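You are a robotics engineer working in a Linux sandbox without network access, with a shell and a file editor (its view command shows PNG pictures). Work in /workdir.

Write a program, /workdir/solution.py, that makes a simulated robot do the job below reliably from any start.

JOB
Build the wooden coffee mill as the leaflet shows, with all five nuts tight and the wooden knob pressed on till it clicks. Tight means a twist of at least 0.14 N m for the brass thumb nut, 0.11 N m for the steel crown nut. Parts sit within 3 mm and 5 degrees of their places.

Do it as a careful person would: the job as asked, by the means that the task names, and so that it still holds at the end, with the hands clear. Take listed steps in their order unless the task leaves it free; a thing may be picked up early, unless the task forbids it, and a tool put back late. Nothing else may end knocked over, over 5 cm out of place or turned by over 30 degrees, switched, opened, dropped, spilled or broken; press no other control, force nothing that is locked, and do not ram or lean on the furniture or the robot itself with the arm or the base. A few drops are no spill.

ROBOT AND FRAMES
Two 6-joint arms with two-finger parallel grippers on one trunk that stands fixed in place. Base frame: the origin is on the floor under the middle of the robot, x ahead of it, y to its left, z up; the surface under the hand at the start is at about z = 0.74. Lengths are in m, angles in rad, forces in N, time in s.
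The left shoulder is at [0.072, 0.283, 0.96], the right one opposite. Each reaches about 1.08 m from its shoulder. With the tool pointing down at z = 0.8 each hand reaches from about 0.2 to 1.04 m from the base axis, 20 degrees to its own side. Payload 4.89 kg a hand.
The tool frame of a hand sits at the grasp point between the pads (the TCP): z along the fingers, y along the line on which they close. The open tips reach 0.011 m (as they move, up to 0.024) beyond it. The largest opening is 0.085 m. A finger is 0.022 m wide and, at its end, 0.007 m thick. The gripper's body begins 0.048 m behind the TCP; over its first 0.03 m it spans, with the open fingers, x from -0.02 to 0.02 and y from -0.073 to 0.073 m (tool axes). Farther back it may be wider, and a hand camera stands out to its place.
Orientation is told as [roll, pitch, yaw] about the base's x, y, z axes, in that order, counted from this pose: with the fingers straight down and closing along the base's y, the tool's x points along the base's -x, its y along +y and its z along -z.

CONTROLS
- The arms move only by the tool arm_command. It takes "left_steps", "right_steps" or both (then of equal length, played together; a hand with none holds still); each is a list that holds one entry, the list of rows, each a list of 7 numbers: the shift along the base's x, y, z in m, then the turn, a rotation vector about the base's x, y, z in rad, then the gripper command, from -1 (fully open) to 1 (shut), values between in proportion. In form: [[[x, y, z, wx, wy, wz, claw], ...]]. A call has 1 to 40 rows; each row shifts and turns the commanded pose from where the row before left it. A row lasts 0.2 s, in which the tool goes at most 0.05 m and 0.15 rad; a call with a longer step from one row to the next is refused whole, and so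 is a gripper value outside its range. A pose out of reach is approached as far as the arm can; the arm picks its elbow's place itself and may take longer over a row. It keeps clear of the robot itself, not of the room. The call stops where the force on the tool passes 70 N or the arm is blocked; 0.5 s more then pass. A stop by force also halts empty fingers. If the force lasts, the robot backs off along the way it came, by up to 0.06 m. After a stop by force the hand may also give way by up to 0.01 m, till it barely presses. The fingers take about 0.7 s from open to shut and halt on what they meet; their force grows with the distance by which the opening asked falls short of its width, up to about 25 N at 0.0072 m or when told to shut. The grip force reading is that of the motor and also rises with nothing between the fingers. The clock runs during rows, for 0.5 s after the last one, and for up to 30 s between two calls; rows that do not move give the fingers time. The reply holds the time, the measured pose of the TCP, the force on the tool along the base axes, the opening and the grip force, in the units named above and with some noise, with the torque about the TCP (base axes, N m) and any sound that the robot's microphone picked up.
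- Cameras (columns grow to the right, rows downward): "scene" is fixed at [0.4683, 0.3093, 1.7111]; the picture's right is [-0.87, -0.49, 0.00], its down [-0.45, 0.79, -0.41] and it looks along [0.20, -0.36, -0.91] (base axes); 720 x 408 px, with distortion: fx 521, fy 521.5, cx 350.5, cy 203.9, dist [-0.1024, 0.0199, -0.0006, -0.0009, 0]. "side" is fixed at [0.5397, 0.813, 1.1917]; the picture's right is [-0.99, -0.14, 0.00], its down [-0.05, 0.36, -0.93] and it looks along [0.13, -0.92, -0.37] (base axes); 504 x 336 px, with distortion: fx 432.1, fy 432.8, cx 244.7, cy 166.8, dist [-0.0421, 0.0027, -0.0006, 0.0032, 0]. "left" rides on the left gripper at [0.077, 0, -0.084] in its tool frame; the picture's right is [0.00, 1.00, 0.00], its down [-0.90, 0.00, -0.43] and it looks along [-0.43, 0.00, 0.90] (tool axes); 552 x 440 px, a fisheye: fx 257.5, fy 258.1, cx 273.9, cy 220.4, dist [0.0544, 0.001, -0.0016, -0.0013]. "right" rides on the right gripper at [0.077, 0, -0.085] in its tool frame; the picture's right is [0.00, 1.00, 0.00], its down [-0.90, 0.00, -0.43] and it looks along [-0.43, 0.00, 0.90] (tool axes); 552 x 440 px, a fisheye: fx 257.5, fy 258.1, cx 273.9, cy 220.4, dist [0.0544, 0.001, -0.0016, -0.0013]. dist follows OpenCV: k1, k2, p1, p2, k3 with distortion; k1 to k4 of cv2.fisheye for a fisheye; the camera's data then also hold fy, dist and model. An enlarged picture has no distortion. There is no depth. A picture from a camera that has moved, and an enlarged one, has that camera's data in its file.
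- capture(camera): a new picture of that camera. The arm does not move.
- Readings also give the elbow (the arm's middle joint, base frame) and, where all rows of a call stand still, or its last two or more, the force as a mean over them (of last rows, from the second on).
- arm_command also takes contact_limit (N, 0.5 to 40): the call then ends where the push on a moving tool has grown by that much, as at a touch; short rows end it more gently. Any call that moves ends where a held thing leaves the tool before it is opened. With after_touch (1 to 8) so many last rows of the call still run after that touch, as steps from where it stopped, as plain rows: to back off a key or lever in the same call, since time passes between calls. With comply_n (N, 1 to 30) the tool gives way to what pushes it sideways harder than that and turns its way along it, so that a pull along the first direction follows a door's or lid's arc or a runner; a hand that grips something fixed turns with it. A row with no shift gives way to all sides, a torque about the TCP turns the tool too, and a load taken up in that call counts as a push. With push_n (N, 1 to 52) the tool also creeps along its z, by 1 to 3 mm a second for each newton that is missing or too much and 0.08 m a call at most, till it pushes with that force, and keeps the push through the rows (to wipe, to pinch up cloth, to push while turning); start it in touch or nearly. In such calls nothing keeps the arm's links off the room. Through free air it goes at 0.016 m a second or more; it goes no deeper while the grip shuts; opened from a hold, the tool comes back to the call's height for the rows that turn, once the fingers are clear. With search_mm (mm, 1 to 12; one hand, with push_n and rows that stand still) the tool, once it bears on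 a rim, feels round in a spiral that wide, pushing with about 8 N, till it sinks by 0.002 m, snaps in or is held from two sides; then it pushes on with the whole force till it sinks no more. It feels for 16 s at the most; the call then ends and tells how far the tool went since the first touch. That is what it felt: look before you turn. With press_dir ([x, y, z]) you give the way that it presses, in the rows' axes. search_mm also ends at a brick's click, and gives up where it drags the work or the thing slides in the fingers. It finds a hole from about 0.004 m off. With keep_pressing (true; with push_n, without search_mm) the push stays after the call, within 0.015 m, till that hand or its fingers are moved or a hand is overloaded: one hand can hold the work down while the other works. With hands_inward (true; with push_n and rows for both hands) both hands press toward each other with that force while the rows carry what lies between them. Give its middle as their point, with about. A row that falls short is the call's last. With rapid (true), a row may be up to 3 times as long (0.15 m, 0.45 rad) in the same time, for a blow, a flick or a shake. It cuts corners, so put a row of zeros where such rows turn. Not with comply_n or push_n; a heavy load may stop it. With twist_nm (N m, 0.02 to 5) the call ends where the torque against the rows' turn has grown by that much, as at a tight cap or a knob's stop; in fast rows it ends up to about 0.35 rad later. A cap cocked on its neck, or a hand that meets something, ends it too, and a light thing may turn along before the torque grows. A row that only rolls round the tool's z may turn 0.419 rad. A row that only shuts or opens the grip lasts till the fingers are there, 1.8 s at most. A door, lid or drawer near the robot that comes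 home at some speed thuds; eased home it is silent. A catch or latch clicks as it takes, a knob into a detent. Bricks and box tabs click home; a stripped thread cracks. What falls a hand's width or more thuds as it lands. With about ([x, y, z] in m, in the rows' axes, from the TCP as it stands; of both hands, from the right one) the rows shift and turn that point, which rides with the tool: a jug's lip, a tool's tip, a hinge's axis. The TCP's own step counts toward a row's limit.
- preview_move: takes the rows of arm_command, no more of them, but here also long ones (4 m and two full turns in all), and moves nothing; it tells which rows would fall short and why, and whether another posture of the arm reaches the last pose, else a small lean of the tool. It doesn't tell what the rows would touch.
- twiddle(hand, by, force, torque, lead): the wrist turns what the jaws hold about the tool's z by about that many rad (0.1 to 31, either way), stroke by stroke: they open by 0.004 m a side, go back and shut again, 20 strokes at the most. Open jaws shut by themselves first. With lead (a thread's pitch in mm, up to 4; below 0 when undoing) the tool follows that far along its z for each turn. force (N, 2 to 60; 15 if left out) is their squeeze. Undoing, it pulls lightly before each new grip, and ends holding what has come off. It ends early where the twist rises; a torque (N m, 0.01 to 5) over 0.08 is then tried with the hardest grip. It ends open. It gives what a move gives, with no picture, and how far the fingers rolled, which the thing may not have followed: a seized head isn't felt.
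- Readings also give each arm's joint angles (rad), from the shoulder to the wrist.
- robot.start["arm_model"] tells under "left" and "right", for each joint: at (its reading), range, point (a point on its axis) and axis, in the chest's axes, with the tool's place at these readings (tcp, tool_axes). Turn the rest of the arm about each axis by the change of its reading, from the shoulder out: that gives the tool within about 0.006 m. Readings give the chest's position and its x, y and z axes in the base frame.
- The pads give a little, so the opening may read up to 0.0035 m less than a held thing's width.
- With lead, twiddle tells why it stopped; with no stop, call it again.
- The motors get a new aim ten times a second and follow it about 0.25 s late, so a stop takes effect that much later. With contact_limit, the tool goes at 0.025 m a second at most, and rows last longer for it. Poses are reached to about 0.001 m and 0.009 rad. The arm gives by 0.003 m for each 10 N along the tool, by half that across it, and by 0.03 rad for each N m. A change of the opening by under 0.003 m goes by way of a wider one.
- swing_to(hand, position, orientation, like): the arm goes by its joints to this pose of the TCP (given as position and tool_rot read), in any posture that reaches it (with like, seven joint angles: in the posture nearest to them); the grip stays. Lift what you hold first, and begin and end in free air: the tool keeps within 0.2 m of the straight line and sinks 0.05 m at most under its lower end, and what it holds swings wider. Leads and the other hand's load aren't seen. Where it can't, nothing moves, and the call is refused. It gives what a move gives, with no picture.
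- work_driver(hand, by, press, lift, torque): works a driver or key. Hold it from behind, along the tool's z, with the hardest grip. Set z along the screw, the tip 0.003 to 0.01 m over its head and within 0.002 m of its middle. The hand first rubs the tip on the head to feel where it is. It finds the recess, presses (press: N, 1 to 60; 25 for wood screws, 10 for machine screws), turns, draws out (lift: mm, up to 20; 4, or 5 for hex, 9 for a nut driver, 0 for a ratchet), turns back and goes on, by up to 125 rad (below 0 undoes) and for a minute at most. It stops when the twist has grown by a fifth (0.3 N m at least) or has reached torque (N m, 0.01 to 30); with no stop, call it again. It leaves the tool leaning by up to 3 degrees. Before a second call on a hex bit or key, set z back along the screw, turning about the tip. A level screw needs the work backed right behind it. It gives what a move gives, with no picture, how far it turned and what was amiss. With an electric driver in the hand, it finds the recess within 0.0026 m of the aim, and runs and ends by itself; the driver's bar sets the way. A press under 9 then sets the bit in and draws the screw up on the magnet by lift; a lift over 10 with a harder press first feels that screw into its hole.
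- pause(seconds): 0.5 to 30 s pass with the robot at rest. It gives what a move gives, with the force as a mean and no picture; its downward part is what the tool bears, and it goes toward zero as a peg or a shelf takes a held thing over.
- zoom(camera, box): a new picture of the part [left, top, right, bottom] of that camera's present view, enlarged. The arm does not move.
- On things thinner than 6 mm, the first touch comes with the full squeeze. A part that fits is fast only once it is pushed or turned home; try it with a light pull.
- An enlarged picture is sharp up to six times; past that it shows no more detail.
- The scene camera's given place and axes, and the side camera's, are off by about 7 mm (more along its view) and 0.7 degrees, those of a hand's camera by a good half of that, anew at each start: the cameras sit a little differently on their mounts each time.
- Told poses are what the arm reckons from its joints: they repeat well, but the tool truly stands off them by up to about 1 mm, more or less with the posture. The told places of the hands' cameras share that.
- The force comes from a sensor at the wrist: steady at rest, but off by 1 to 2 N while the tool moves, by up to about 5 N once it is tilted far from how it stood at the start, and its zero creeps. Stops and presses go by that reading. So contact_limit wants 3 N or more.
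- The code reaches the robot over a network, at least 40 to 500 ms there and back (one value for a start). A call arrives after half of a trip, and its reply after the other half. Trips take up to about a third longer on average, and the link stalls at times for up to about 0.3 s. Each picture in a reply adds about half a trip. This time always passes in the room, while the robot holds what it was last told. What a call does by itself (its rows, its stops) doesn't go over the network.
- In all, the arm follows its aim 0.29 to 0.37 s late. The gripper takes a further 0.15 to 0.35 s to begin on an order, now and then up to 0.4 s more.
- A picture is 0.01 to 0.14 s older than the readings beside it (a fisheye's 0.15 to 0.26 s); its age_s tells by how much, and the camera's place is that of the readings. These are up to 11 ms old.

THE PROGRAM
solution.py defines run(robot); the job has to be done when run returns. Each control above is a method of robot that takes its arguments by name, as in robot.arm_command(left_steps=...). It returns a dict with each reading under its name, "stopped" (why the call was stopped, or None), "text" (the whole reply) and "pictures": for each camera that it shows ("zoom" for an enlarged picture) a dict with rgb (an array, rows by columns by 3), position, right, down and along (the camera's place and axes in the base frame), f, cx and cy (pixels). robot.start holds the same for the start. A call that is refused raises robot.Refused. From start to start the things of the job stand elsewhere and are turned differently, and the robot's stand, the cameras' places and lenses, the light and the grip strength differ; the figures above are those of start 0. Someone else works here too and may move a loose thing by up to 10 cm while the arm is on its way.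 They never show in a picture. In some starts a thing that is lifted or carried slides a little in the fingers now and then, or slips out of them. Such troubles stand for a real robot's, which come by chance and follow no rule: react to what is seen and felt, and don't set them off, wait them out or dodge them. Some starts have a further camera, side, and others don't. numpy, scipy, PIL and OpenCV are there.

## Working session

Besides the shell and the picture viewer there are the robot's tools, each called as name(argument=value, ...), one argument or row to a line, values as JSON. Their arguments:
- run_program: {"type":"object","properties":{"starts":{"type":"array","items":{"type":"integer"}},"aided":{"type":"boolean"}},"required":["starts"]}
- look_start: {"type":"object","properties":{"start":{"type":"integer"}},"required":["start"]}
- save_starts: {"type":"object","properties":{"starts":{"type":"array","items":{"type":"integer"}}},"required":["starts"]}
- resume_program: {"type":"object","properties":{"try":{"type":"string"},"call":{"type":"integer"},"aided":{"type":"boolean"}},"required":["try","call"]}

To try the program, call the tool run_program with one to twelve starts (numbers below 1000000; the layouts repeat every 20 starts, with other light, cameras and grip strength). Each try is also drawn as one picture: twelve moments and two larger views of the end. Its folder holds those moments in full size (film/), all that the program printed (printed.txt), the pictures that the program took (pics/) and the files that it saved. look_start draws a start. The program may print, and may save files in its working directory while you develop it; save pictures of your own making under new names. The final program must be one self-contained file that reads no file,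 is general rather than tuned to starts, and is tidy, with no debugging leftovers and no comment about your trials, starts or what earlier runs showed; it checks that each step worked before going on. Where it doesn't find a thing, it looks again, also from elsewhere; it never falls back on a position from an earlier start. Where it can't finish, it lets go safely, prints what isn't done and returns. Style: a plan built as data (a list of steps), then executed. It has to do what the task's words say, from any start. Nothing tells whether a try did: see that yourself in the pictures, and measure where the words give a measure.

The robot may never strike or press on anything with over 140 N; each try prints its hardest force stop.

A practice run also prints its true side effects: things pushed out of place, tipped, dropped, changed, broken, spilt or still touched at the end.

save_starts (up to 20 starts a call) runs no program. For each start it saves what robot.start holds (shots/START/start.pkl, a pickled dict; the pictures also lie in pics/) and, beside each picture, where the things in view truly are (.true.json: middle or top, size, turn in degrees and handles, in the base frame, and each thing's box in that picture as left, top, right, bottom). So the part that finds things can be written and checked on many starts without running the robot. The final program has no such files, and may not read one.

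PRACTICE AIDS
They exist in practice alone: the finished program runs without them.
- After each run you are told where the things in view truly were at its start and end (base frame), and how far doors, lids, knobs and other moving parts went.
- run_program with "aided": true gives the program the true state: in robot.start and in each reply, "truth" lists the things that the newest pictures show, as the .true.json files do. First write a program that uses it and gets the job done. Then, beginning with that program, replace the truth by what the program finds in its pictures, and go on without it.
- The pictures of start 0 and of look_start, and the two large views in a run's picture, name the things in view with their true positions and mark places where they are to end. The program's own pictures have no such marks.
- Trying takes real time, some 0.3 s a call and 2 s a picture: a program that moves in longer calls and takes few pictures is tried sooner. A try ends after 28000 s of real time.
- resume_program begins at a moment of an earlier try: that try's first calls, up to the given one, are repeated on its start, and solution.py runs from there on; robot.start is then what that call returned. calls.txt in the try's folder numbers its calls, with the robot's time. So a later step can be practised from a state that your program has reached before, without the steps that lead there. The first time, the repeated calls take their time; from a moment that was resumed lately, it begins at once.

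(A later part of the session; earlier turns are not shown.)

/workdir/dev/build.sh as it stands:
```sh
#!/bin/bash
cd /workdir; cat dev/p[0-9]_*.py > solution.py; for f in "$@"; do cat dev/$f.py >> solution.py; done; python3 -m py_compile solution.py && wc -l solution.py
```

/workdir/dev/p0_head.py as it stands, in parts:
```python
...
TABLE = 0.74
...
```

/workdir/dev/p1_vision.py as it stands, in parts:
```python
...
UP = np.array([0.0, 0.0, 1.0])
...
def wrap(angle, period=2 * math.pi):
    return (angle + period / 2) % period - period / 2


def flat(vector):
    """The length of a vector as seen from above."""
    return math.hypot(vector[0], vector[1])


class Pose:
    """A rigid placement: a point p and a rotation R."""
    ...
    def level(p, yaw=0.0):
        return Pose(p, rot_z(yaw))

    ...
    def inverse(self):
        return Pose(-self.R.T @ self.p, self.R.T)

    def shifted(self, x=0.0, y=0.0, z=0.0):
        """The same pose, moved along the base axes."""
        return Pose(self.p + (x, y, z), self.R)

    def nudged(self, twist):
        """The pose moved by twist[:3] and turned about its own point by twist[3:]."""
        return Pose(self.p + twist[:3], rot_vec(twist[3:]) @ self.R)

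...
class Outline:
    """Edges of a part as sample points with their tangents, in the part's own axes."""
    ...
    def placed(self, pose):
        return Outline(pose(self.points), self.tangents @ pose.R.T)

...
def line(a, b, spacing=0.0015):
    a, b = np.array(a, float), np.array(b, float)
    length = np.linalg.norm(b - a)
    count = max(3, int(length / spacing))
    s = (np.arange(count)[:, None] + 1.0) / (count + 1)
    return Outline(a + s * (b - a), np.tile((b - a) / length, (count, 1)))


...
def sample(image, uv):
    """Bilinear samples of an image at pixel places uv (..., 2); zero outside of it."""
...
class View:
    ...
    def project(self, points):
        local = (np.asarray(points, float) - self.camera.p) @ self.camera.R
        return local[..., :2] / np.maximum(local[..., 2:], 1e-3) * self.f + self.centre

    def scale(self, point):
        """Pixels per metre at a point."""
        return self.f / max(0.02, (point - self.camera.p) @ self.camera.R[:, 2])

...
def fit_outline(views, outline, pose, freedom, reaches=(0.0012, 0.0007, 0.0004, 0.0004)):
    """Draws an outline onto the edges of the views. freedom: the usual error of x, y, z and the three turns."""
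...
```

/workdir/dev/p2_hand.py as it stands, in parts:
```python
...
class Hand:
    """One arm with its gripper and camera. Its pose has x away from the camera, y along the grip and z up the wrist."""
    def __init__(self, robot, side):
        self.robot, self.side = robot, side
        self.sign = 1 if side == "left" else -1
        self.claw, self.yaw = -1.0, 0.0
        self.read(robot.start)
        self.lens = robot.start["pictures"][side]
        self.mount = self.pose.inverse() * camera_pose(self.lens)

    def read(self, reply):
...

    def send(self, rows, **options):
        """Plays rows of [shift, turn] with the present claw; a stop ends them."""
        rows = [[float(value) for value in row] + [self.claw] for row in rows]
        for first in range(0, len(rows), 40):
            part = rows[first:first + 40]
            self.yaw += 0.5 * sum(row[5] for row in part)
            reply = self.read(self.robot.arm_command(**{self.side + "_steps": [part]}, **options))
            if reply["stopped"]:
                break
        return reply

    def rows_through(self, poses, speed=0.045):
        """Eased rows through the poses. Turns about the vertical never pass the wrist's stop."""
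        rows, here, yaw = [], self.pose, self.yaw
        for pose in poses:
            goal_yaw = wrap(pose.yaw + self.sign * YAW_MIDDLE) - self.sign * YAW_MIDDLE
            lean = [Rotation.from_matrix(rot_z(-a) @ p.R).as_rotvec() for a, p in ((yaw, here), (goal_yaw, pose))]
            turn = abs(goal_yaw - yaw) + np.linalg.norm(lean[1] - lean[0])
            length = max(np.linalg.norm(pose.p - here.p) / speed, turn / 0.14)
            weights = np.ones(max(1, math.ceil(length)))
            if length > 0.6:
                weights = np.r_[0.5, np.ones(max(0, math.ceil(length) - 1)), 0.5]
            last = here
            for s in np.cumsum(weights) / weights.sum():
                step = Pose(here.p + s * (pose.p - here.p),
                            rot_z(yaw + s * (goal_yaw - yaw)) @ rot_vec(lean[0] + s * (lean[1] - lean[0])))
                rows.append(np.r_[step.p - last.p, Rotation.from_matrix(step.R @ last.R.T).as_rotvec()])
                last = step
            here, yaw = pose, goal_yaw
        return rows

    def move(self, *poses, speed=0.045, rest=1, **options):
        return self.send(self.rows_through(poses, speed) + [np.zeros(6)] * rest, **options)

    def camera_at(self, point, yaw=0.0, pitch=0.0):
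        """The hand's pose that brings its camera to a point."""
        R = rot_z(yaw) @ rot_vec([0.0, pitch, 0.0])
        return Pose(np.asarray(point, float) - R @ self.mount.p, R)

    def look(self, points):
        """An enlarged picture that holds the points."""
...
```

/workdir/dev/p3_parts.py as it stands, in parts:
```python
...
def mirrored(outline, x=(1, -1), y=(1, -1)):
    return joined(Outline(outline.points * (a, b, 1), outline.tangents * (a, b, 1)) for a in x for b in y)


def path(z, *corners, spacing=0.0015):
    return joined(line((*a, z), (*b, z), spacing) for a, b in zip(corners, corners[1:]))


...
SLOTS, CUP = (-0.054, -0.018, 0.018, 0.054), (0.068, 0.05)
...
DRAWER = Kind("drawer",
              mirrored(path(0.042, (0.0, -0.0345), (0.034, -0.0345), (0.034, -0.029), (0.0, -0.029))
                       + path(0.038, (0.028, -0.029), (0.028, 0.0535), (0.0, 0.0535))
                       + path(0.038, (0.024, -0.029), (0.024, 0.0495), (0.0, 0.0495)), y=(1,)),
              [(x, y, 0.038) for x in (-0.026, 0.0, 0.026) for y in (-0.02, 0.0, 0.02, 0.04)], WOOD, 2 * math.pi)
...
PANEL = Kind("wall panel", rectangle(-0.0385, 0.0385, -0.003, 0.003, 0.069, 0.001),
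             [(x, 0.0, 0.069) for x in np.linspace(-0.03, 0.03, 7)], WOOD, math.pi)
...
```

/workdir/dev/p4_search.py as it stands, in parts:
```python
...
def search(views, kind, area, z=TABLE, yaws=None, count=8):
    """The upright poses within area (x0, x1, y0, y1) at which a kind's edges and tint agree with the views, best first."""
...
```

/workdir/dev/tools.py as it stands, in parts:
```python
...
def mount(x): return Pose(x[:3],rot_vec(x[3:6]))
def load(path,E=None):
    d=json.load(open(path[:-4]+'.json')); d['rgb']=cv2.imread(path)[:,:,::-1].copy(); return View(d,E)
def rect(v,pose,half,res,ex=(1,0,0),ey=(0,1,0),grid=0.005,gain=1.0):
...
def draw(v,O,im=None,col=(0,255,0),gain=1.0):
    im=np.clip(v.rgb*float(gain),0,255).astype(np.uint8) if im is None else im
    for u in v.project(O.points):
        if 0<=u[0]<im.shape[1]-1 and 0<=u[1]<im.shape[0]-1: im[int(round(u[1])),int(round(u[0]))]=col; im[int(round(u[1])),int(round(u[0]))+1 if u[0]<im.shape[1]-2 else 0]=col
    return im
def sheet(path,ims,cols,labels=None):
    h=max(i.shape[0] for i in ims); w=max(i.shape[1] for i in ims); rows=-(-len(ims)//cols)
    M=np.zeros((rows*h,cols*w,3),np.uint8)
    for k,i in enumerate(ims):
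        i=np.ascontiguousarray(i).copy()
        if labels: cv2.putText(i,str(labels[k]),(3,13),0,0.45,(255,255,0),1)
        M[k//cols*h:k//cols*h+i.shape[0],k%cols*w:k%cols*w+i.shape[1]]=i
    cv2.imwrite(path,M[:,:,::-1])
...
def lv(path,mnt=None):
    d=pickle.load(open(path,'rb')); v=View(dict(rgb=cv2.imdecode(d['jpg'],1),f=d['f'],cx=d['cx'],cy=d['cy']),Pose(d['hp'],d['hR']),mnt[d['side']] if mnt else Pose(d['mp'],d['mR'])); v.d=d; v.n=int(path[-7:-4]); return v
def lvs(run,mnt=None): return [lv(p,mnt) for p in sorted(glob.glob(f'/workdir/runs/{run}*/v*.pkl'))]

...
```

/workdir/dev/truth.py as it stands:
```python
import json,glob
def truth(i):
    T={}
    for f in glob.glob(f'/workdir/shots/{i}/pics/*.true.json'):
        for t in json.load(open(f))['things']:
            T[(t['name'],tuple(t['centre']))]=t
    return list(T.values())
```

```bash
cd /workdir; cat >> dev/p4_search.py <<'E'


def box_around(point, half, below=0.0):
    """The corners and edge middles of a level square, and of a second one that much lower."""
    return np.array([point + np.array([a * half, b * half, -c]) for a in (-1, 0, 1) for b in (-1, 0, 1) for c in (0.0, below)])


def area_around(point, half):
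    return point[0] - half, point[0] + half, point[1] - half, point[1] + half


def refine(view, kind, pose):
    """Fits an upright part to a view, from a pose that is right to 2 mm. Gives the pose and the share of edges seen."""
    return fit_outline([view], kind.outline, pose, (0.003, 0.003, 0, 0, 0, 0.05 if kind.period else 0),
                       (0.002, 0.0012, 0.0007, 0.0005, 0.0005))
E
cat > dev/dbg.py <<'E'


import pickle as _pk, io as _io, os as _os, time as _time
np.set_printoptions(precision=4,suppress=True,linewidth=170)
_look=Hand.look; TAG=['']; CALLS=[0]
def _look2(self,*a,**k):
    v=_look(self,*a,**k)
    _pk.dump(dict(side=self.side,tag=TAG[0],hp=v.hand_pose.p,hR=v.hand_pose.R,mp=self.mount.p,mR=self.mount.R,f=v.f,cx=v.centre[0],cy=v.centre[1],
        jpg=cv2.imencode('.png',v.rgb)[1],t=self.reply['time'],opening=self.opening),open(f'v{CALLS[0]:04d}.pkl','wb'))
    return v
Hand.look=_look2
class Spy:
    """Counts and logs the calls."""
    def __init__(s,robot): s._r=robot; s.start=robot.start; s.Refused=robot.Refused; s.truth=robot.start.get('truth')
    def __getattr__(s,name):
        f=getattr(s._r,name)
        def g(**k):
            t0=_time.time(); r=f(**k); CALLS[0]+=1
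            if r.get('truth'): s.truth=r['truth']
            side='left' if 'left_steps' in k else 'right' if 'right_steps' in k else k.get('hand')
            if side:
                o={a:b for a,b in k.items() if 'steps' not in a and a!='hand'}
                extra=[l for l in r['text'].split('\n') if l.strip() and not l.startswith(('left_','right_','time','chest','left j','right j','truth'))]
                F=r.get(side+'_mean force',r[side+'_contact_force'])
                LOG.write(f"#{CALLS[0]} {TAG[0]} t={r['time']} ({_time.time()-t0:.1f}s) {name} {side} {o or ''} p={r[side+'_position']} r={r[side+'_tool_rot']} F={F} T={r[side+'_torque']} w={r[side+'_opening']} g={r[side+'_grasp_force']} {'STOP '+str(r['stopped']) if r['stopped'] else ''} {' | '.join(extra)}\n"); LOG.flush()
            return r
        return g
class _Log:
    f=None
    def write(s,t):
        s.f=s.f or open('log.txt','w'); s.f.write(t)
    def flush(s): s.f.flush()
LOG=_Log()
def note(*a):
    t=' '.join(str(x) for x in a); LOG.write('   '+t+'\n'); LOG.flush()
def save_state(state,robot,name):
    class P(_pk.Pickler):
        def persistent_id(s,o):
            if o is robot: return ('robot',)
            if isinstance(o,type) and globals().get(o.__name__) is o: return ('g',o.__name__)
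            if isinstance(o,Kind): return ('g',[k for k,v in globals().items() if v is o][0])
    P(open(f'state_{CALLS[0]:04d}_{name}.pkl','wb')).dump((state,CALLS[0]))
def load_state(robot,path):
    class U(_pk.Unpickler):
        def persistent_load(s,i): return robot if i[0]=='robot' else globals()[i[1]]
    state,CALLS[0]=U(open(path,'rb')).load()
    return state
E
sed -i "s/v.n=int(path\[-7:-4\])/v.n=int(os.path.basename(path)[1:-4])/" dev/tools.py
cat > dev/x_common.py <<'E'

def measure(hand,kind,guess,height=0.13,yaw=0.0,floor=0.885,reach=0.012):
    pose=guess
    for k in range(3):
        top=pose.p+UP*kind.height
        hand.move(hand.camera_at([top[0],top[1],max(top[2]+height,floor+0.084)],yaw))
        view=hand.look(box_around(top,kind.radius*(0.8 if kind in (FRAME,PLATE) else 1)+reach+0.004))
        yaws=pose.yaw+np.arange(-3,4)*0.002/kind.radius if kind.period else None
        c=search([view],kind,area_around(pose.p,reach),pose.p[2],yaws,1)
        new,sup=refine(view,kind,c[0][1])
        note('measure',kind.name,'score',round(c[0][0],2),'sup',round(sup,2),new.p,round(math.degrees(new.yaw),2))
        pose=new
        if flat(view.camera.p-pose.p)<0.004: break
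    return pose
def calibrate(hand,nut,floor=0.885):
    top=nut.p+UP*NUT.height; low=floor+0.084; s=-hand.sign
    stations=[(0,0,0,0.1),(0,0,0,0),(-1.5*s,0,0,0),(0,0.06,0,0),(0,-0.06,0,0),(0,0,-0.06,0),(1.5*s,0,0,0),(2.9*s,0,0,0),(2.9*s,0,0,0.1)]
    seen=[]
    for yaw,dy,dx,dz in stations:
        hand.move(hand.camera_at([top[0]+dx,top[1]+dy,low+dz],yaw))
        view=hand.look(box_around(top,0.028))
        pose,sup=refine(view,NUT,search([view],NUT,area_around(nut.p,0.015),count=1)[0][1])
        seen.append((view,view.project(pose.p+UP*NUT.height)))
    told=hand.mount
    def misses(x):
        for view,_ in seen: view.camera=view.hand_pose*told.nudged(x[:6])
        p=top+(x[6],x[7],0)
        return np.concatenate([(v.project(p)-uv)/v.scale(p)/0.0002 for v,uv in seen]+[x[:3]/0.005,x[3:6]/0.01])
    fit=least_squares(misses,np.zeros(8),x_scale=1e-3)
    hand.mount=told.nudged(fit.x[:6])
    note('calibrate',hand.side,fit.x*1000,'res',(fit.fun[:-6]*0.2).round(2),'rms',(fit.fun[:-6]*0.2).std())
    return Pose(nut.p+(fit.x[6],fit.x[7],0))
def grip(hand,width,rows=1):
    hand.claw=float(np.clip(1-2*width/0.085,-1,1)); return hand.send([np.zeros(6)]*rows)
def tp(robot,name,k=0):
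    t=[t for t in robot.start['truth'] if t['name']==name][k]
    return Pose.level([t['centre'][0],t['centre'][1],t['foot_top_z'][0]],math.radians(t['yaw']))
def shot(hand,half=0.05,dz=-0.02):
    return hand.look(box_around(hand.pose.p+UP*dz,half))
E
cat > dev/x1.py <<'E'
def run(robot):
    robot=Spy(robot)
    L,R=Hand(robot,'left'),Hand(robot,'right')
    S=dict(L=L,R=R)
    nut=Pose([0.627,-0.04,0.74])
    R.move(Pose.level([0.62,-0.3,1.05])); L.move(Pose.level([0.55,0.42,1.09]))
    calibrate(R,nut)
    frame=Pose.level([0.719,0.01,0.74],math.radians(91))
    for y in (0,1.57,-1.57): measure(R,FRAME,frame,yaw=y)
    R.move(Pose.level([0.55,-0.42,1.05]))
    calibrate(L,nut)
    for y in (-1.57,1.57,0): f=measure(L,FRAME,frame,yaw=y)
    S['frame']=f
    # table height
    L.move(Pose.level([0.48,0.0,0.9]))
    for w in (0,0.02,0.056):
        grip(L,w); L.move(Pose.level([0.48,0.0,0.772]))
        TAG[0]=f'touch{w}'
        L.send([[0,0,-0.001,0,0,0]]*16,contact_limit=4)
        L.send([np.zeros(6)]*3)
        L.move(Pose.level([0.48,0.0,0.79]))
        if w==0.02: shot(L,0.03)
    L.move(Pose.level([0.48,0.0,0.9]))
    save_state(S,robot,'cal')
E
dev/build.sh dbg x_common x1
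```

```text
595 solution.py
```

run_program(
  starts=[0],
)

```text
start 0: the program ran to its end; ended at 122 s after 69 calls; force stops 0; side effects: none; picture: runs/011_start0/film.png
truly, at the start (base frame, m): mill frame middle [0.719, 0.01, 0.794], turned 91.0 degrees; grounds drawer middle [0.573, 0.11, 0.761], turned -150.0 degrees; mill wall panel middle [0.833, 0.175, 0.781], turned -91.0 degrees; mill wall panel middle [0.869, 0.174, 0.781], turned -91.0 degrees; mill wall panel middle [0.905, 0.174, 0.781], turned -91.0 degrees; mill front rail middle [0.797, 0.176, 0.759], turned -91.0 degrees; mill top plate middle [0.858, 0.005, 0.745], turned -90.0 degrees; steel ring burr middle [0.737, -0.299, 0.752], turned 25.0 degrees; burr spindle middle [0.9, 0.106, 0.806], turned -91.0 degrees; copper bean hopper middle [0.859, -0.211, 0.76], turned 66.0 degrees; steel spacer middle [0.592, -0.219, 0.746], turned 93.0 degrees; notched grind wheel middle [0.767, -0.104, 0.744], turned -13.0 degrees; black lock ring middle [0.565, -0.088, 0.744], turned -153.0 degrees; mill crank arm middle [0.496, -0.171, 0.753], turned 32.0 degrees; brass thumb nut middle [0.647, -0.241, 0.746], turned 93.0 degrees; brass thumb nut middle [0.85, -0.101, 0.746], turned 143.0 degrees
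truly, at the end (base frame, m): mill frame middle [0.719, 0.01, 0.794], turned 91.0 degrees; grounds drawer middle [0.573, 0.11, 0.761], turned -150.0 degrees; mill wall panel middle [0.833, 0.175, 0.781], turned -91.0 degrees; mill wall panel middle [0.869, 0.174, 0.781], turned -91.0 degrees; mill wall panel middle [0.905, 0.174, 0.781], turned -91.0 degrees; mill front rail middle [0.797, 0.176, 0.759], turned -91.0 degrees; mill top plate middle [0.858, 0.005, 0.745], turned -90.0 degrees; steel ring burr middle [0.737, -0.299, 0.752], turned 25.0 degrees; burr spindle middle [0.9, 0.106, 0.806], turned -91.0 degrees; copper bean hopper middle [0.859, -0.211, 0.76], turned 66.0 degrees; steel spacer middle [0.592, -0.219, 0.746], turned 93.0 degrees; notched grind wheel middle [0.767, -0.104, 0.744], turned -13.0 degrees; black lock ring middle [0.565, -0.088, 0.744], turned -153.0 degrees; mill crank arm middle [0.496, -0.171, 0.753], turned 32.0 degrees; brass thumb nut middle [0.647, -0.241, 0.746], turned 93.0 degrees; brass thumb nut middle [0.85, -0.101, 0.746], turned 143.0 degrees
```

```bash
cd /workdir; grep -v '^#' runs/011_start0/log.txt; grep -E 'touch' runs/011_start0/log.txt | cut -c1-420; head -3 runs/011_start0/log.txt | cut -c1-500
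```

```text
   calibrate right [ -2.3044   1.1825   4.99    -3.3663 -10.4822  -2.8594  -0.2252   2.818 ] res [-0.12  0.02 -0.02 -0.12 -0.03  0.04  0.02 -0.15  0.02  0.08  0.23  0.03 -0.26  0.06  0.06  0.02  0.09  0.02] rms 0.10606569812654372
   measure frame score 0.55 sup 0.36 [0.7187 0.0113 0.74  ] 91.17
   measure frame score 0.55 sup 0.37 [0.7188 0.0115 0.74  ] 91.62
   measure frame score 0.54 sup 0.37 [0.7185 0.0118 0.74  ] 91.41
   calibrate left [ 3.0466  1.9197 -5.9328  0.0652  1.8551  5.9817 -0.4981  1.2341] res [-0.13  0.01 -0.08 -0.3   0.25 -0.12  0.22  0.29 -0.01  0.15 -0.14  0.2  -0.1  -0.25 -0.08  0.08  0.09 -0.06] rms 0.1666776497239758
   measure frame score 0.58 sup 0.35 [0.7184 0.0099 0.74  ] 91.07
   measure frame score 0.57 sup 0.39 [0.7189 0.0096 0.74  ] 91.14
   measure frame score 0.58 sup 0.35 [0.7181 0.0102 0.74  ] 91.05
#55 touch0 t=99.4 (2.0s) arm_command left {'contact_limit': 4} p=[0.4804, 0.0001, 0.7634] r=[-0.002, -0.003, 0.001] F=[0.4, 0.1, 0.2] T=[-0.02, 0.04, 0.02] w=0.0 g=19.6 STOP stopped in row 13 (left hand): the force on the tool changed by as much as was asked; the commanded pose now lies on the row's line, as far along as the tool got stopped in row 13 (left hand): the force on the tool changed by as much as was asked
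#56 touch0 t=100.8 (1.7s) arm_command left  p=[0.4804, 0.0002, 0.7634] r=[-0.002, -0.003, 0.001] F=[0.3, 0.17, 0.06] T=[-0.01, 0.05, 0.02] w=0.0 g=19.9  
#57 touch0 t=102.0 (1.0s) arm_command left  p=[0.4796, -0.0003, 0.7897] r=[0.002, 0.007, 0.0] F=[0.1, -0.1, -0.2] T=[0.01, 0.02, 0.0] w=0.0 g=20.7  
#58 touch0 t=103.4 (0.9s) arm_command left  p=[0.4796, -0.0003, 0.7896] r=[0.002, 0.007, 0.0] F=[-0.19, 0.22, -0.18] T=[-0.01, 0.0, 0.0] w=0.02 g=0.1  
#59 touch0 t=104.6 (0.7s) arm_command left  p=[0.48, 0.0002, 0.7726] r=[-0.002, -0.003, 0.0] F=[0.0, 0.1, 0.5] T=[-0.01, 0.0, 0.0] w=0.02 g=0.1  
#60 touch0.02 t=107.5 (1.6s) arm_command left {'contact_limit': 4} p=[0.4803, 0.0, 0.7637] r=[-0.002, -0.003, 0.0] F=[0.4, -0.4, 0.5] T=[0.05, 0.05, -0.01] w=0.02 g=0.0 STOP stopped in row 11 (left hand): the force on the tool changed by as much as was asked; the commanded pose now lies on the row's line, as far along as the tool got stopped in row 11 (left hand): the force on the tool changed by as much as was asked
#61 touch0.02 t=108.9 (1.6s) arm_command left  p=[0.4803, -0.0001, 0.7637] r=[-0.002, -0.003, 0.0] F=[0.05, 0.13, 0.34] T=[-0.02, 0.0, -0.02] w=0.02 g=0.0  
#62 touch0.02 t=110.1 (1.1s) arm_command left  p=[0.48, 0.0004, 0.7896] r=[-0.002, -0.003, 0.0] F=[0.0, 0.5, -0.4] T=[-0.1, 0.01, -0.01] w=0.02 g=0.0  
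#64 touch0.02 t=112.0 (0.9s) arm_command left  p=[0.48, 0.0004, 0.7896] r=[-0.002, -0.003, 0.0] F=[-0.23, 0.25, -0.53] T=[-0.05, -0.04, -0.01] w=0.056 g=0.1  
#65 touch0.02 t=113.2 (0.8s) arm_command left  p=[0.4793, -0.0004, 0.7721] r=[0.005, 0.0, 0.0] F=[0.3, 0.4, 0.4] T=[-0.07, 0.05, 0.03] w=0.056 g=0.1  
#66 touch0.056 t=117.1 (2.7s) arm_command left {'contact_limit': 4} p=[0.4796, -0.0003, 0.7594] r=[0.005, 0.0, 0.0] F=[0.2, 0.5, 1.1] T=[-0.03, 0.02, 0.01] w=0.056 g=0.1 STOP stopped in row 16 (left hand): the force on the tool changed by as much as was asked; the commanded pose now lies on the row's line, as far along as the tool got stopped in row 16 (left hand): the force on the tool changed by as much as was aske
#67 touch0.056 t=118.5 (0.9s) arm_command left  p=[0.4795, -0.0004, 0.7594] r=[0.005, 0.0, 0.0] F=[0.22, 0.46, 0.97] T=[-0.02, 0.04, 0.01] w=0.056 g=0.0  
#68 touch0.056 t=119.9 (1.0s) arm_command left  p=[0.4807, -0.0001, 0.7902] r=[0.0, 0.003, 0.0] F=[-0.3, 0.4, -0.3] T=[-0.05, -0.05, -0.01] w=0.056 g=0.0  
#69 touch0.056 t=121.7 (1.7s) arm_command left  p=[0.4794, 0.0005, 0.8997] r=[0.0, 0.003, 0.0] F=[-0.2, -0.2, -0.1] T=[0.04, -0.04, 0.0] w=0.056 g=0.0  
#1  t=1.1 (0.8s) arm_command right  p=[0.6197, -0.3002, 1.0494] r=[0.0, -0.002, 0.0] F=[0.6, -0.3, -0.1] T=[0.05, 0.07, -0.01] w=0.0853 g=0.0  
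#2  t=2.9 (1.1s) arm_command left  p=[0.5501, 0.4202, 1.0901] r=[-0.002, 0.0, 0.002] F=[0.7, -0.2, -0.2] T=[0.01, 0.13, 0.01] w=0.0853 g=0.0  
#3  t=5.5 (1.7s) arm_command right  p=[0.7044, -0.0405, 0.9858] r=[-0.002, 0.002, 0.0] F=[-0.1, -0.5, 0.3] T=[0.08, -0.01, -0.01] w=0.0853 g=0.0  
```

```bash
cd /workdir; cat > dev/t.py <<'E'
exec(open('dev/tools.py').read())
vs=lvs('011_start0'); print([v.n for v in vs])
v=vs[9]
p,s=refine(v,FRAME,Pose.level([0.7187,0.0113,0.74],math.radians(91.17)))
ims=[]
for z in (0.085,0.016,0.108):
    ims.append(rect(v,p*Pose([0,0,z]),0.064,0.00016,grid=0.005,gain=1.8))
ims.append(cv2.resize(draw(v,FRAME.outline.placed(p),gain=1.8),(800,800)))
sheet('my/m.png',ims,2)
E
python3 dev/t.py
```

```text
[4, 6, 8, 10, 12, 14, 16, 18, 20, 22, 24, 26, 29, 31, 33, 35, 37, 39, 41, 43, 45, 47, 49, 51, 63]
```

View /workdir/my/m.png

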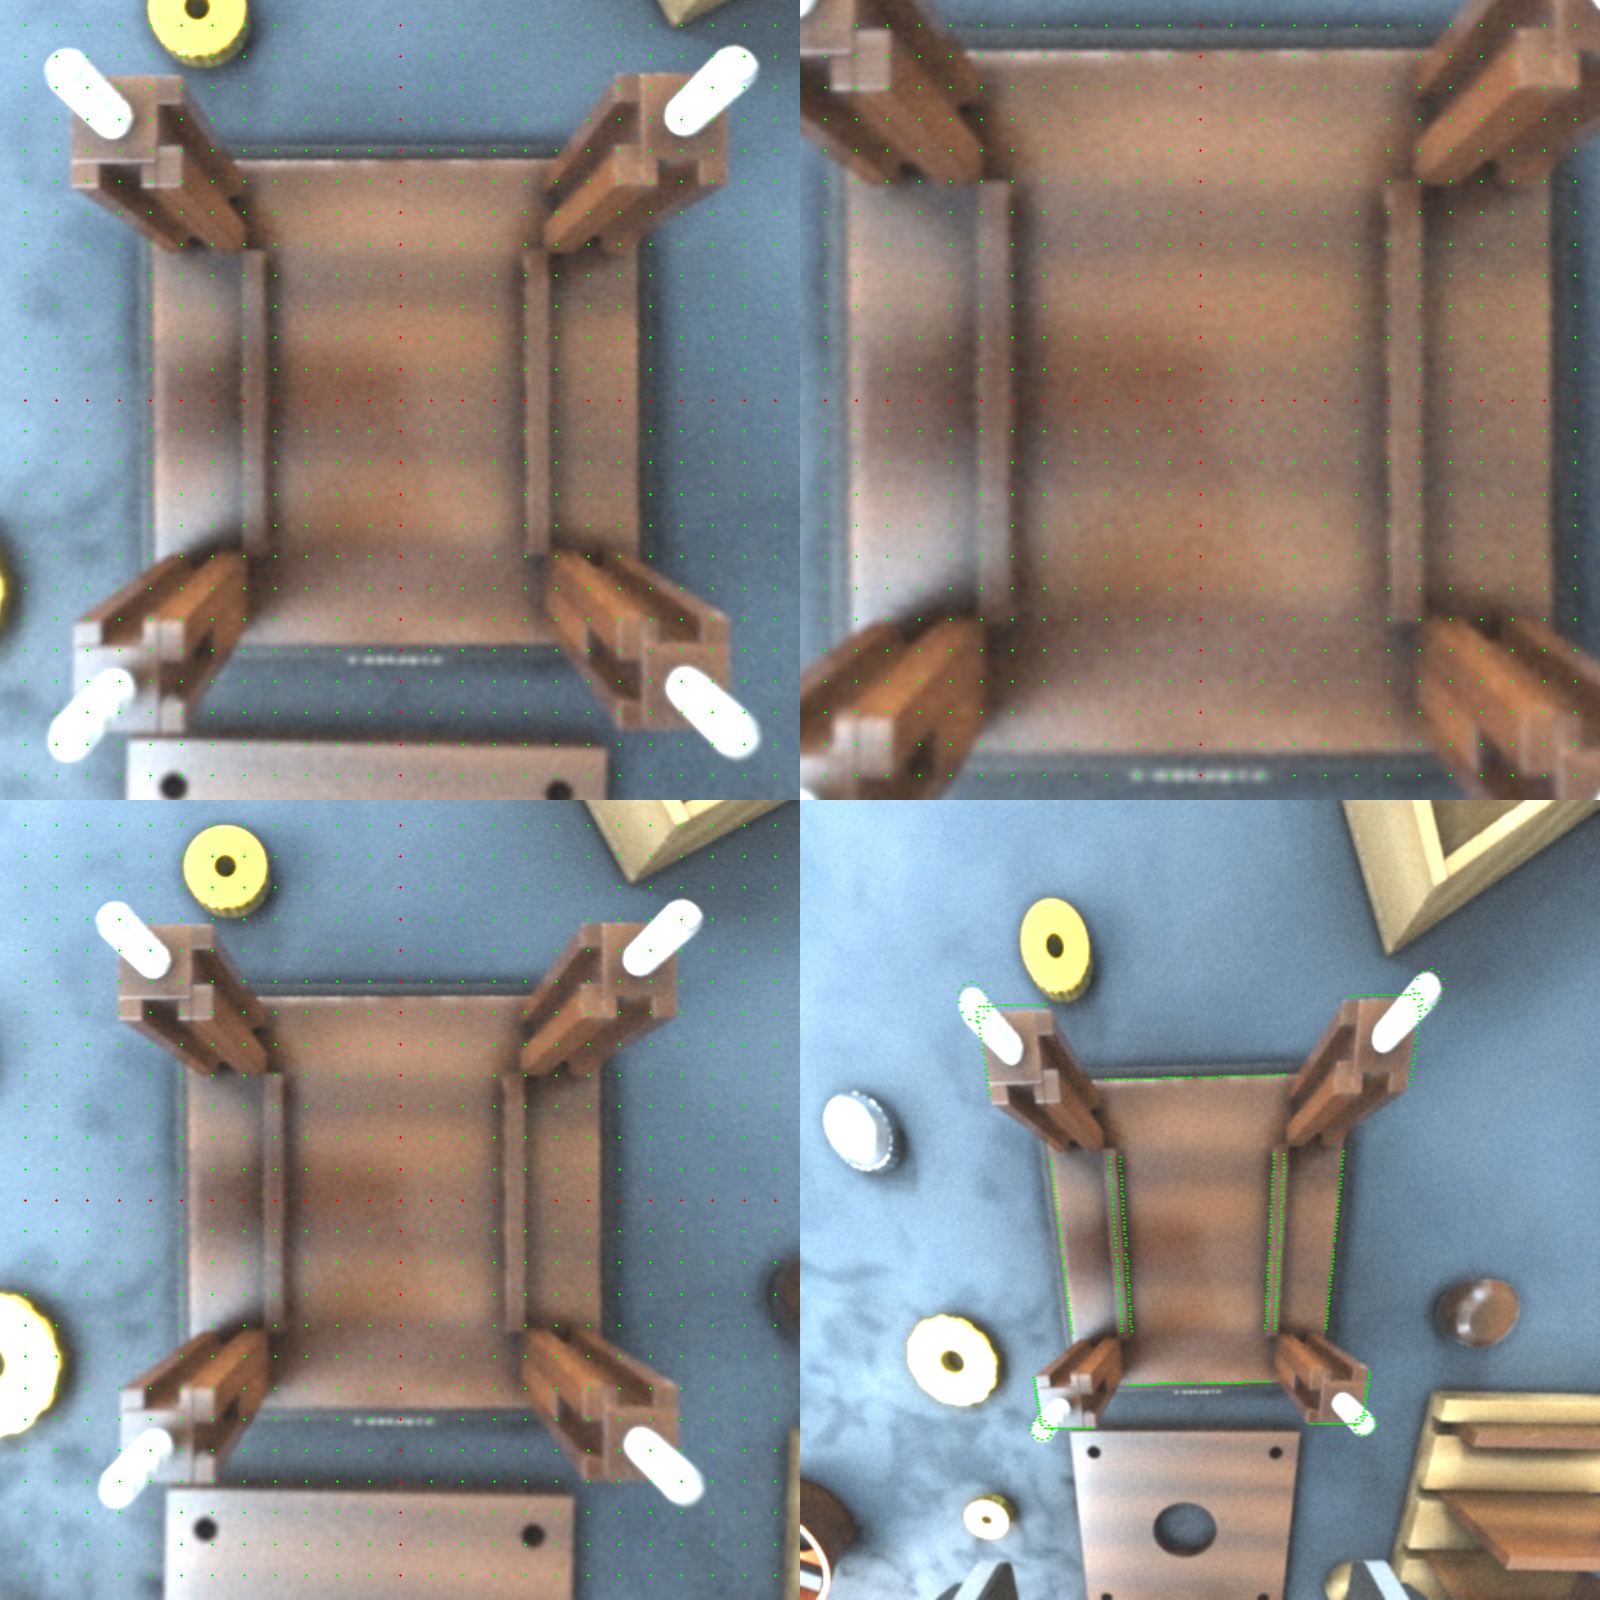

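```bash
cd /workdir; cat > dev/t.py <<'E'
exec(open('dev/tools.py').read())
vs=[v for v in lvs('011_start0') if v.n in (22,24,26,47,49,51)]
def prof(v,p,a,b,n,span=0.003):
    s=np.linspace(0,1,30)[:,None]; pts=np.array(a)+s*(np.array(b)-np.array(a)); d=np.arange(-span,span,0.00005)
    P=p(pts[None]+d[:,None,None]*np.array(n)); c=np.log(sample(v.rgb.astype(np.float32),v.project(P))+25).mean(1)
    g=np.linalg.norm(np.gradient(cv2.GaussianBlur(c,(1,0),sigmaX=0,sigmaY=3),axis=0),axis=1); return d[g.argmax()]*1000
for v in vs:
    p,s=fit_outline([v],FRAME.outline,Pose.level([0.7187,0.0107,0.74],math.radians(91.17)),(0.003,0.003,0.003,0,0,0.05),(0.002,0.0012,0.0007,0.0005,0.0005))
    print(v.n,p.p,round(math.degrees(p.yaw),2),round(s,2),'cam',p.inverse()(v.camera.p))
    p=Pose([*p.p[:2],0.74],p.R)
    base=[];post=[];lip=[]
    for k in range(4):
        q=p*Pose.level([0,0,0],k*math.pi/2)
        base.append(prof(v,q,(0.056,-0.03,0.016),(0.056,0.03,0.016),(1,0,0),0.0015))
        post+= [prof(v,q,(0.0525,sg*0.036,0.085),(0.0525,sg*0.044,0.085),(1,0,0),0.0015) for sg in(1,-1)]
    print('  base',np.array(base),'post',np.array(post))
v=vs[3]; p=Pose.level([0.7184,0.0099,0.74],math.radians(91.07))
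ims=[rect(v,p*Pose([a*0.046,b*0.046,0.085]),0.016,0.00007,grid=0.001*2,gain=1.5) for b in(1,-1) for a in(-1,1)]
sheet('my/m.png',ims,2)
E
python3 dev/t.py
```

```text
22 [0.7187 0.0113 0.7403] 91.3 0.39 cam [-0.0022 -0.0004  0.2381]
  base [0.15 0.1  0.15 0.4 ] post [-0.15  0.2  -0.3  -0.15 -0.15  0.1   0.35  0.4 ]
24 [0.7186 0.0114 0.7393] 91.39 0.34 cam [-0.0009 -0.0002  0.2369]
  base [ 0.05 -0.05 -0.    0.45] post [-0.8  -0.25 -0.7   0.05 -0.1  -0.1   0.15  0.25]
26 [0.7189 0.0113 0.7391] 91.44 0.26 cam [-0.0015 -0.0002  0.2374]
  base [ 0.5   0.5  -0.35  0.2 ] post [-0.1   0.1  -0.5   0.25 -0.2  -0.35  0.2   1.1 ]
47 [0.7184 0.01   0.739 ] 91.26 0.36 cam [-0.0002 -0.0003  0.2388]
  base [-0.1   0.1   0.05  0.15] post [-0.5  -0.3  -0.15 -0.1  -0.2  -0.05  0.05  0.2 ]
49 [0.7191 0.0097 0.7393] 91.27 0.35 cam [ 0.0002 -0.0012  0.2387]
  base [-0.3   0.25  0.15  0.15] post [-1.   -0.65 -0.2   0.05  0.1   0.45  0.05  0.25]
51 [0.718  0.01   0.7393] 91.22 0.37 cam [ 0.0003 -0.0013  0.237 ]
  base [-0.25 -0.1   0.05  0.2 ] post [-0.85 -0.4  -0.6  -0.5  -0.05  0.2   0.35  0.45]
```

View /workdir/my/m.png

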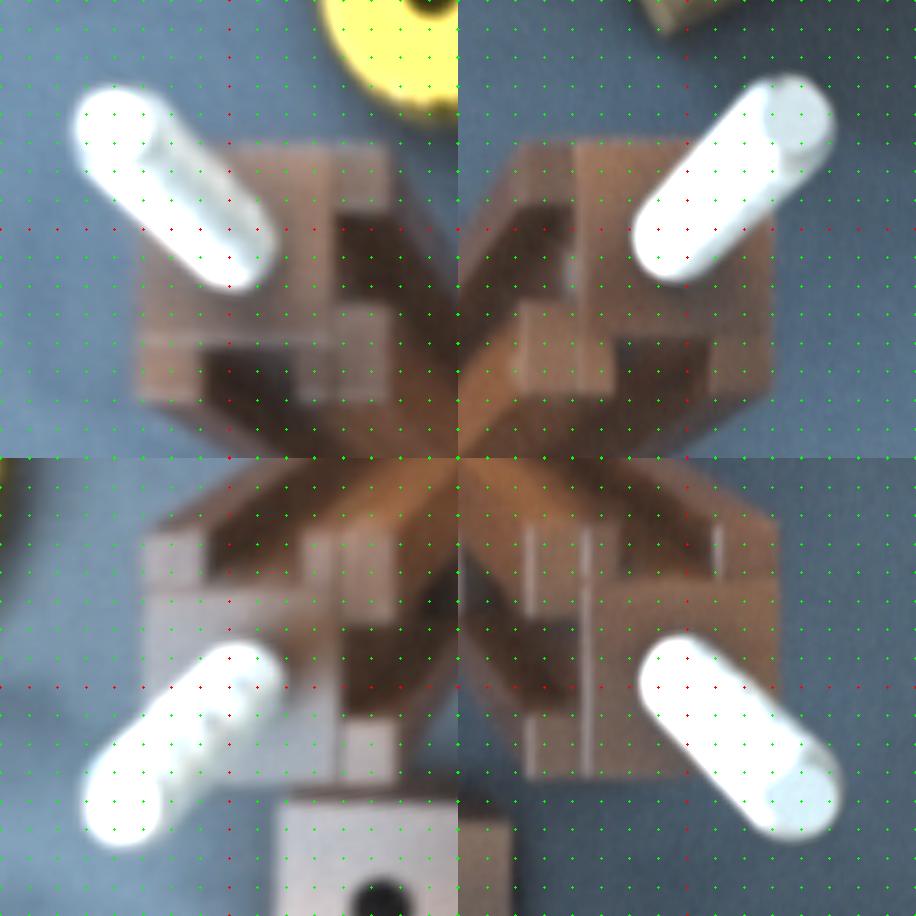

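```bash
cd /workdir; cat >> dev/p3_parts.py <<'E'


def both_ways(outline):
    """An outline with its mirror image about the diagonal."""
    return outline + Outline(outline.points[:, [1, 0, 2]], outline.tangents[:, [1, 0, 2]])


POST_TOPS = mirrored(both_ways(
    path(0.085, (0.047, 0.053), (0.035, 0.053), (0.035, 0.0485), (0.039, 0.0485), (0.039, 0.0418), (0.035, 0.0418), (0.035, 0.035),
         spacing=0.0007)
    + line((0.0481, 0.0439, 0.086), (0.0481, 0.0439, 0.106), 0.0012)))
E
python3 - <<'E'
s=open('/workdir/dev/p2_hand.py').read()
s=s.replace('''        self.read(robot.start)
''','''        self.read(robot.start)
        self.aim = self.pose
''')
old=s[s.index('    def send('):s.index('    def rows_through(')]
new='''    def send(self, rows, **options):
        """Plays rows of [shift, turn] with the present claw; a stop ends them."""
        for first in range(0, len(rows), 40):
            part = [[float(value) for value in row] + [self.claw] for row in rows[first:first + 40]]
            self.yaw += 0.5 * sum(row[5] for row in part)
            reply = self.read(self.robot.arm_command(**{self.side + "_steps": [part]}, **options))
            for row in part:
                self.aim = self.aim.nudged(np.array(row[:6]))
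            if reply["stopped"] or "push_n" in options or "comply_n" in options:
                self.aim = self.pose
                break
        return reply

'''
s=s.replace(old,new)
s=s.replace("rows, here, yaw = [], self.pose, self.yaw","rows, here = [], self.aim\n        yaw = self.yaw + wrap(here.yaw - self.yaw)")
open('/workdir/dev/p2_hand.py','w').write(s)
s=open('/workdir/dev/dbg.py').read()
s=s.replace("Hand.look=_look2\n","""Hand.look=_look2
_send=Hand.send
def _send2(self,rows,**k):
    r=_send(self,rows,**k)
    e=np.r_[self.pose.p-self.aim.p,Rotation.from_matrix(self.pose.R@self.aim.R.T).as_rotvec()]*1000
    LOG.write(f'      err {e.round(1)}\\n')
    return r
Hand.send=_send2
""")
s=s.replace("""if l.strip() and not l.startswith(""","""if l.strip() and l not in str(r['stopped']) and not l.startswith(""")
s=s.replace("'STOP '+str(r['stopped'])","'STOP '+str(r['stopped']).replace('the force on the tool changed by as much as was asked','touch').replace(\"; the commanded pose now lies on the row's line, as far along as the tool got\",'')")
open('/workdir/dev/dbg.py','w').write(s)
E
cat >> dev/x_common.py <<'E'
def measure_frame(hand,frame,yaw,outline=None,height=0.255):
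    outline=outline or POST_TOPS
    hand.move(hand.camera_at(frame.p+UP*height,yaw))
    view=hand.look(frame(mirrored(line((0.05,0.056,0.108),(0.056,0.05,0.108))).points))
    pose,sup=fit_outline([view],outline,frame,(0.003,0.003,0.003,0,0,0.03),(0.002,0.0012,0.0007,0.0005,0.0004))
    note('frame',pose.p,round(math.degrees(pose.yaw),2),'sup',round(sup,2))
    return Pose([*pose.p[:2],TABLE],pose.R)
def tip(w): return 0.011+0.057*(math.cos(math.asin(w/0.114-0.103))-0.7668)
def descend(hand,goal,limit=4,step=0.002,**k):
    rows=hand.rows_through([goal],step)
    return hand.send(rows+[np.zeros(6)],contact_limit=limit,**k)
def truths(robot,*names):
    for t in robot.truth or []:
        if any(n in t['name'] for n in names): note('truth',t['name'],t['centre'],t['yaw'],t['tilt'],t['foot_top_z'])
E
cat > dev/x2.py <<'E'
def run(robot):
    robot=Spy(robot)
    S=load_state(robot,'/workdir/runs/011_start0/state_0069_cal.pkl'); L,R=S['L'],S['R']
    for H in (L,R): H.aim=H.pose
    frame=S['frame']
    TAG[0]='drawer'
    grip(L,0.072)
    d=measure(L,DRAWER,Pose.level([0.573,0.11,0.74],math.radians(-150)),yaw=math.radians(-60))
    g=Pose.level([0,0.01,0.022+tip(0.056)],math.pi/2)
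    L.move((d*g).shifted(z=0.1),d*g)
    grip(L,0); shot(L,0.06)
    L.move((d*g).shifted(z=0.14)); shot(L,0.06); truths(robot,'drawer')
    seat=Pose([0,-0.0135,0.016])
    frame=measure_frame(L,frame,(frame*seat*g).yaw,height=0.28)
    goal=frame*seat*g
    L.move(goal.shifted(z=0.1),goal.shifted(z=0.072)); shot(L,0.06,-0.03)
    descend(L,goal.shifted(z=-0.003),step=0.005); shot(L,0.06,-0.03); truths(robot,'drawer','frame')
    grip(L,0.068); L.move(goal.shifted(z=0.12)); shot(L,0.07,-0.12); truths(robot,'drawer','frame')
    save_state(S,robot,'drawer')
    rack=Pose.level([0.851,0.175,0.746],math.radians(-91))
    for slot,side in ((1,1),(2,2),(3,3)):
        TAG[0]=f'panel{slot}'
        grip(L,0.02)
        p=measure(L,PANEL,rack*Pose([0,SLOTS[slot],0]),yaw=rack.yaw,reach=0.006)
        g=Pose([0,0,0.069-0.018+tip(0.006)])
        L.move((p*g).shifted(z=0.08),p*g)
        grip(L,0); shot(L,0.05)
        L.move((p*g).shifted(z=0.125)); shot(L,0.05,-0.03); truths(robot,'panel')
        seat=Pose.level([0,0,0],side*math.pi/2)*Pose([0,-0.045,0.016])
        goal=frame*seat*g
        if abs(wrap(goal.yaw))>2: seat=seat*Pose.level([0,0,0],math.pi); goal=frame*seat*g
        frame=measure_frame(L,frame,goal.yaw,height=0.29)
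        goal=frame*seat*g
        L.move(goal.shifted(z=0.1),goal.shifted(z=0.073)); shot(L,0.05,-0.06)
        r=descend(L,goal.shifted(z=0.06),step=0.002)
        if r['stopped']:
            shot(L,0.05,-0.06)
            L.send([np.zeros(6)]*2,push_n=6,search_mm=3); shot(L,0.05,-0.06)
        here=Pose(L.pose.p,goal.R)
        descend(L,here.shifted(z=goal.p[2]-here.p[2]-0.002),limit=8,step=0.005); note('depth',L.pose.p-goal.p)
        truths(robot,'panel','frame')
        grip(L,0.014); L.move(goal.shifted(z=0.06)); shot(L,0.06,-0.07);truths(robot,'panel','frame')
        save_state(S,robot,TAG[0])
E
dev/build.sh dbg x_common x2
```

```text
650 solution.py
```

resume_program(
  try="011_start0",
  call=69,
  aided=true,
)

```text
start 0: the program ran to its end; ended at 254 s after 78 calls; force stops 0; side effects: bm right is still touched; picture: runs/012_start0/film.png
truly, at the start (base frame, m): mill frame middle [0.719, 0.01, 0.794], turned 91.0 degrees; grounds drawer middle [0.573, 0.11, 0.761], turned -150.0 degrees; mill wall panel middle [0.833, 0.175, 0.781], turned -91.0 degrees; mill wall panel middle [0.869, 0.174, 0.781], turned -91.0 degrees; mill wall panel middle [0.905, 0.174, 0.781], turned -91.0 degrees; mill front rail middle [0.797, 0.176, 0.759], turned -91.0 degrees; mill top plate middle [0.858, 0.005, 0.745], turned -90.0 degrees; steel ring burr middle [0.737, -0.299, 0.752], turned 25.0 degrees; burr spindle middle [0.9, 0.106, 0.806], turned -91.0 degrees; copper bean hopper middle [0.859, -0.211, 0.76], turned 66.0 degrees; steel spacer middle [0.592, -0.219, 0.746], turned 93.0 degrees; notched grind wheel middle [0.767, -0.104, 0.744], turned -13.0 degrees; black lock ring middle [0.565, -0.088, 0.744], turned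 -153.0 degrees; mill crank arm middle [0.496, -0.171, 0.753], turned 32.0 degrees; brass thumb nut middle [0.647, -0.241, 0.746], turned 93.0 degrees; brass thumb nut middle [0.85, -0.101, 0.746], turned 143.0 degrees
truly, at the end (base frame, m): mill frame middle [0.713, 0.006, 0.794], turned 85.0 degrees; grounds drawer middle [0.727, 0.005, 0.775], turned 87.0 degrees; mill wall panel middle [0.717, 0.051, 0.789], turned -5.0 degrees; mill wall panel middle [0.668, 0.01, 0.789], turned -95.0 degrees; mill wall panel middle [0.721, -0.031, 0.818], turned 6.0 degrees; mill front rail middle [0.805, 0.176, 0.759], turned -91.0 degrees; mill top plate middle [0.858, 0.005, 0.745], turned -90.0 degrees; steel ring burr middle [0.737, -0.299, 0.752], turned 25.0 degrees; burr spindle middle [0.907, 0.106, 0.806], turned -91.0 degrees; copper bean hopper middle [0.859, -0.211, 0.76], turned 66.0 degrees; steel spacer middle [0.592, -0.219, 0.746], turned 93.0 degrees; notched grind wheel middle [0.767, -0.104, 0.744], turned -13.0 degrees; black lock ring middle [0.565, -0.088, 0.744], turned -153.0 degrees; mill crank arm middle [0.496, -0.171, 0.753], turned 32.0 degrees; brass thumb nut middle [0.647, -0.241, 0.746], turned 93.0 degrees; brass thumb nut middle [0.85, -0.101, 0.746], turned 143.0 degrees
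```

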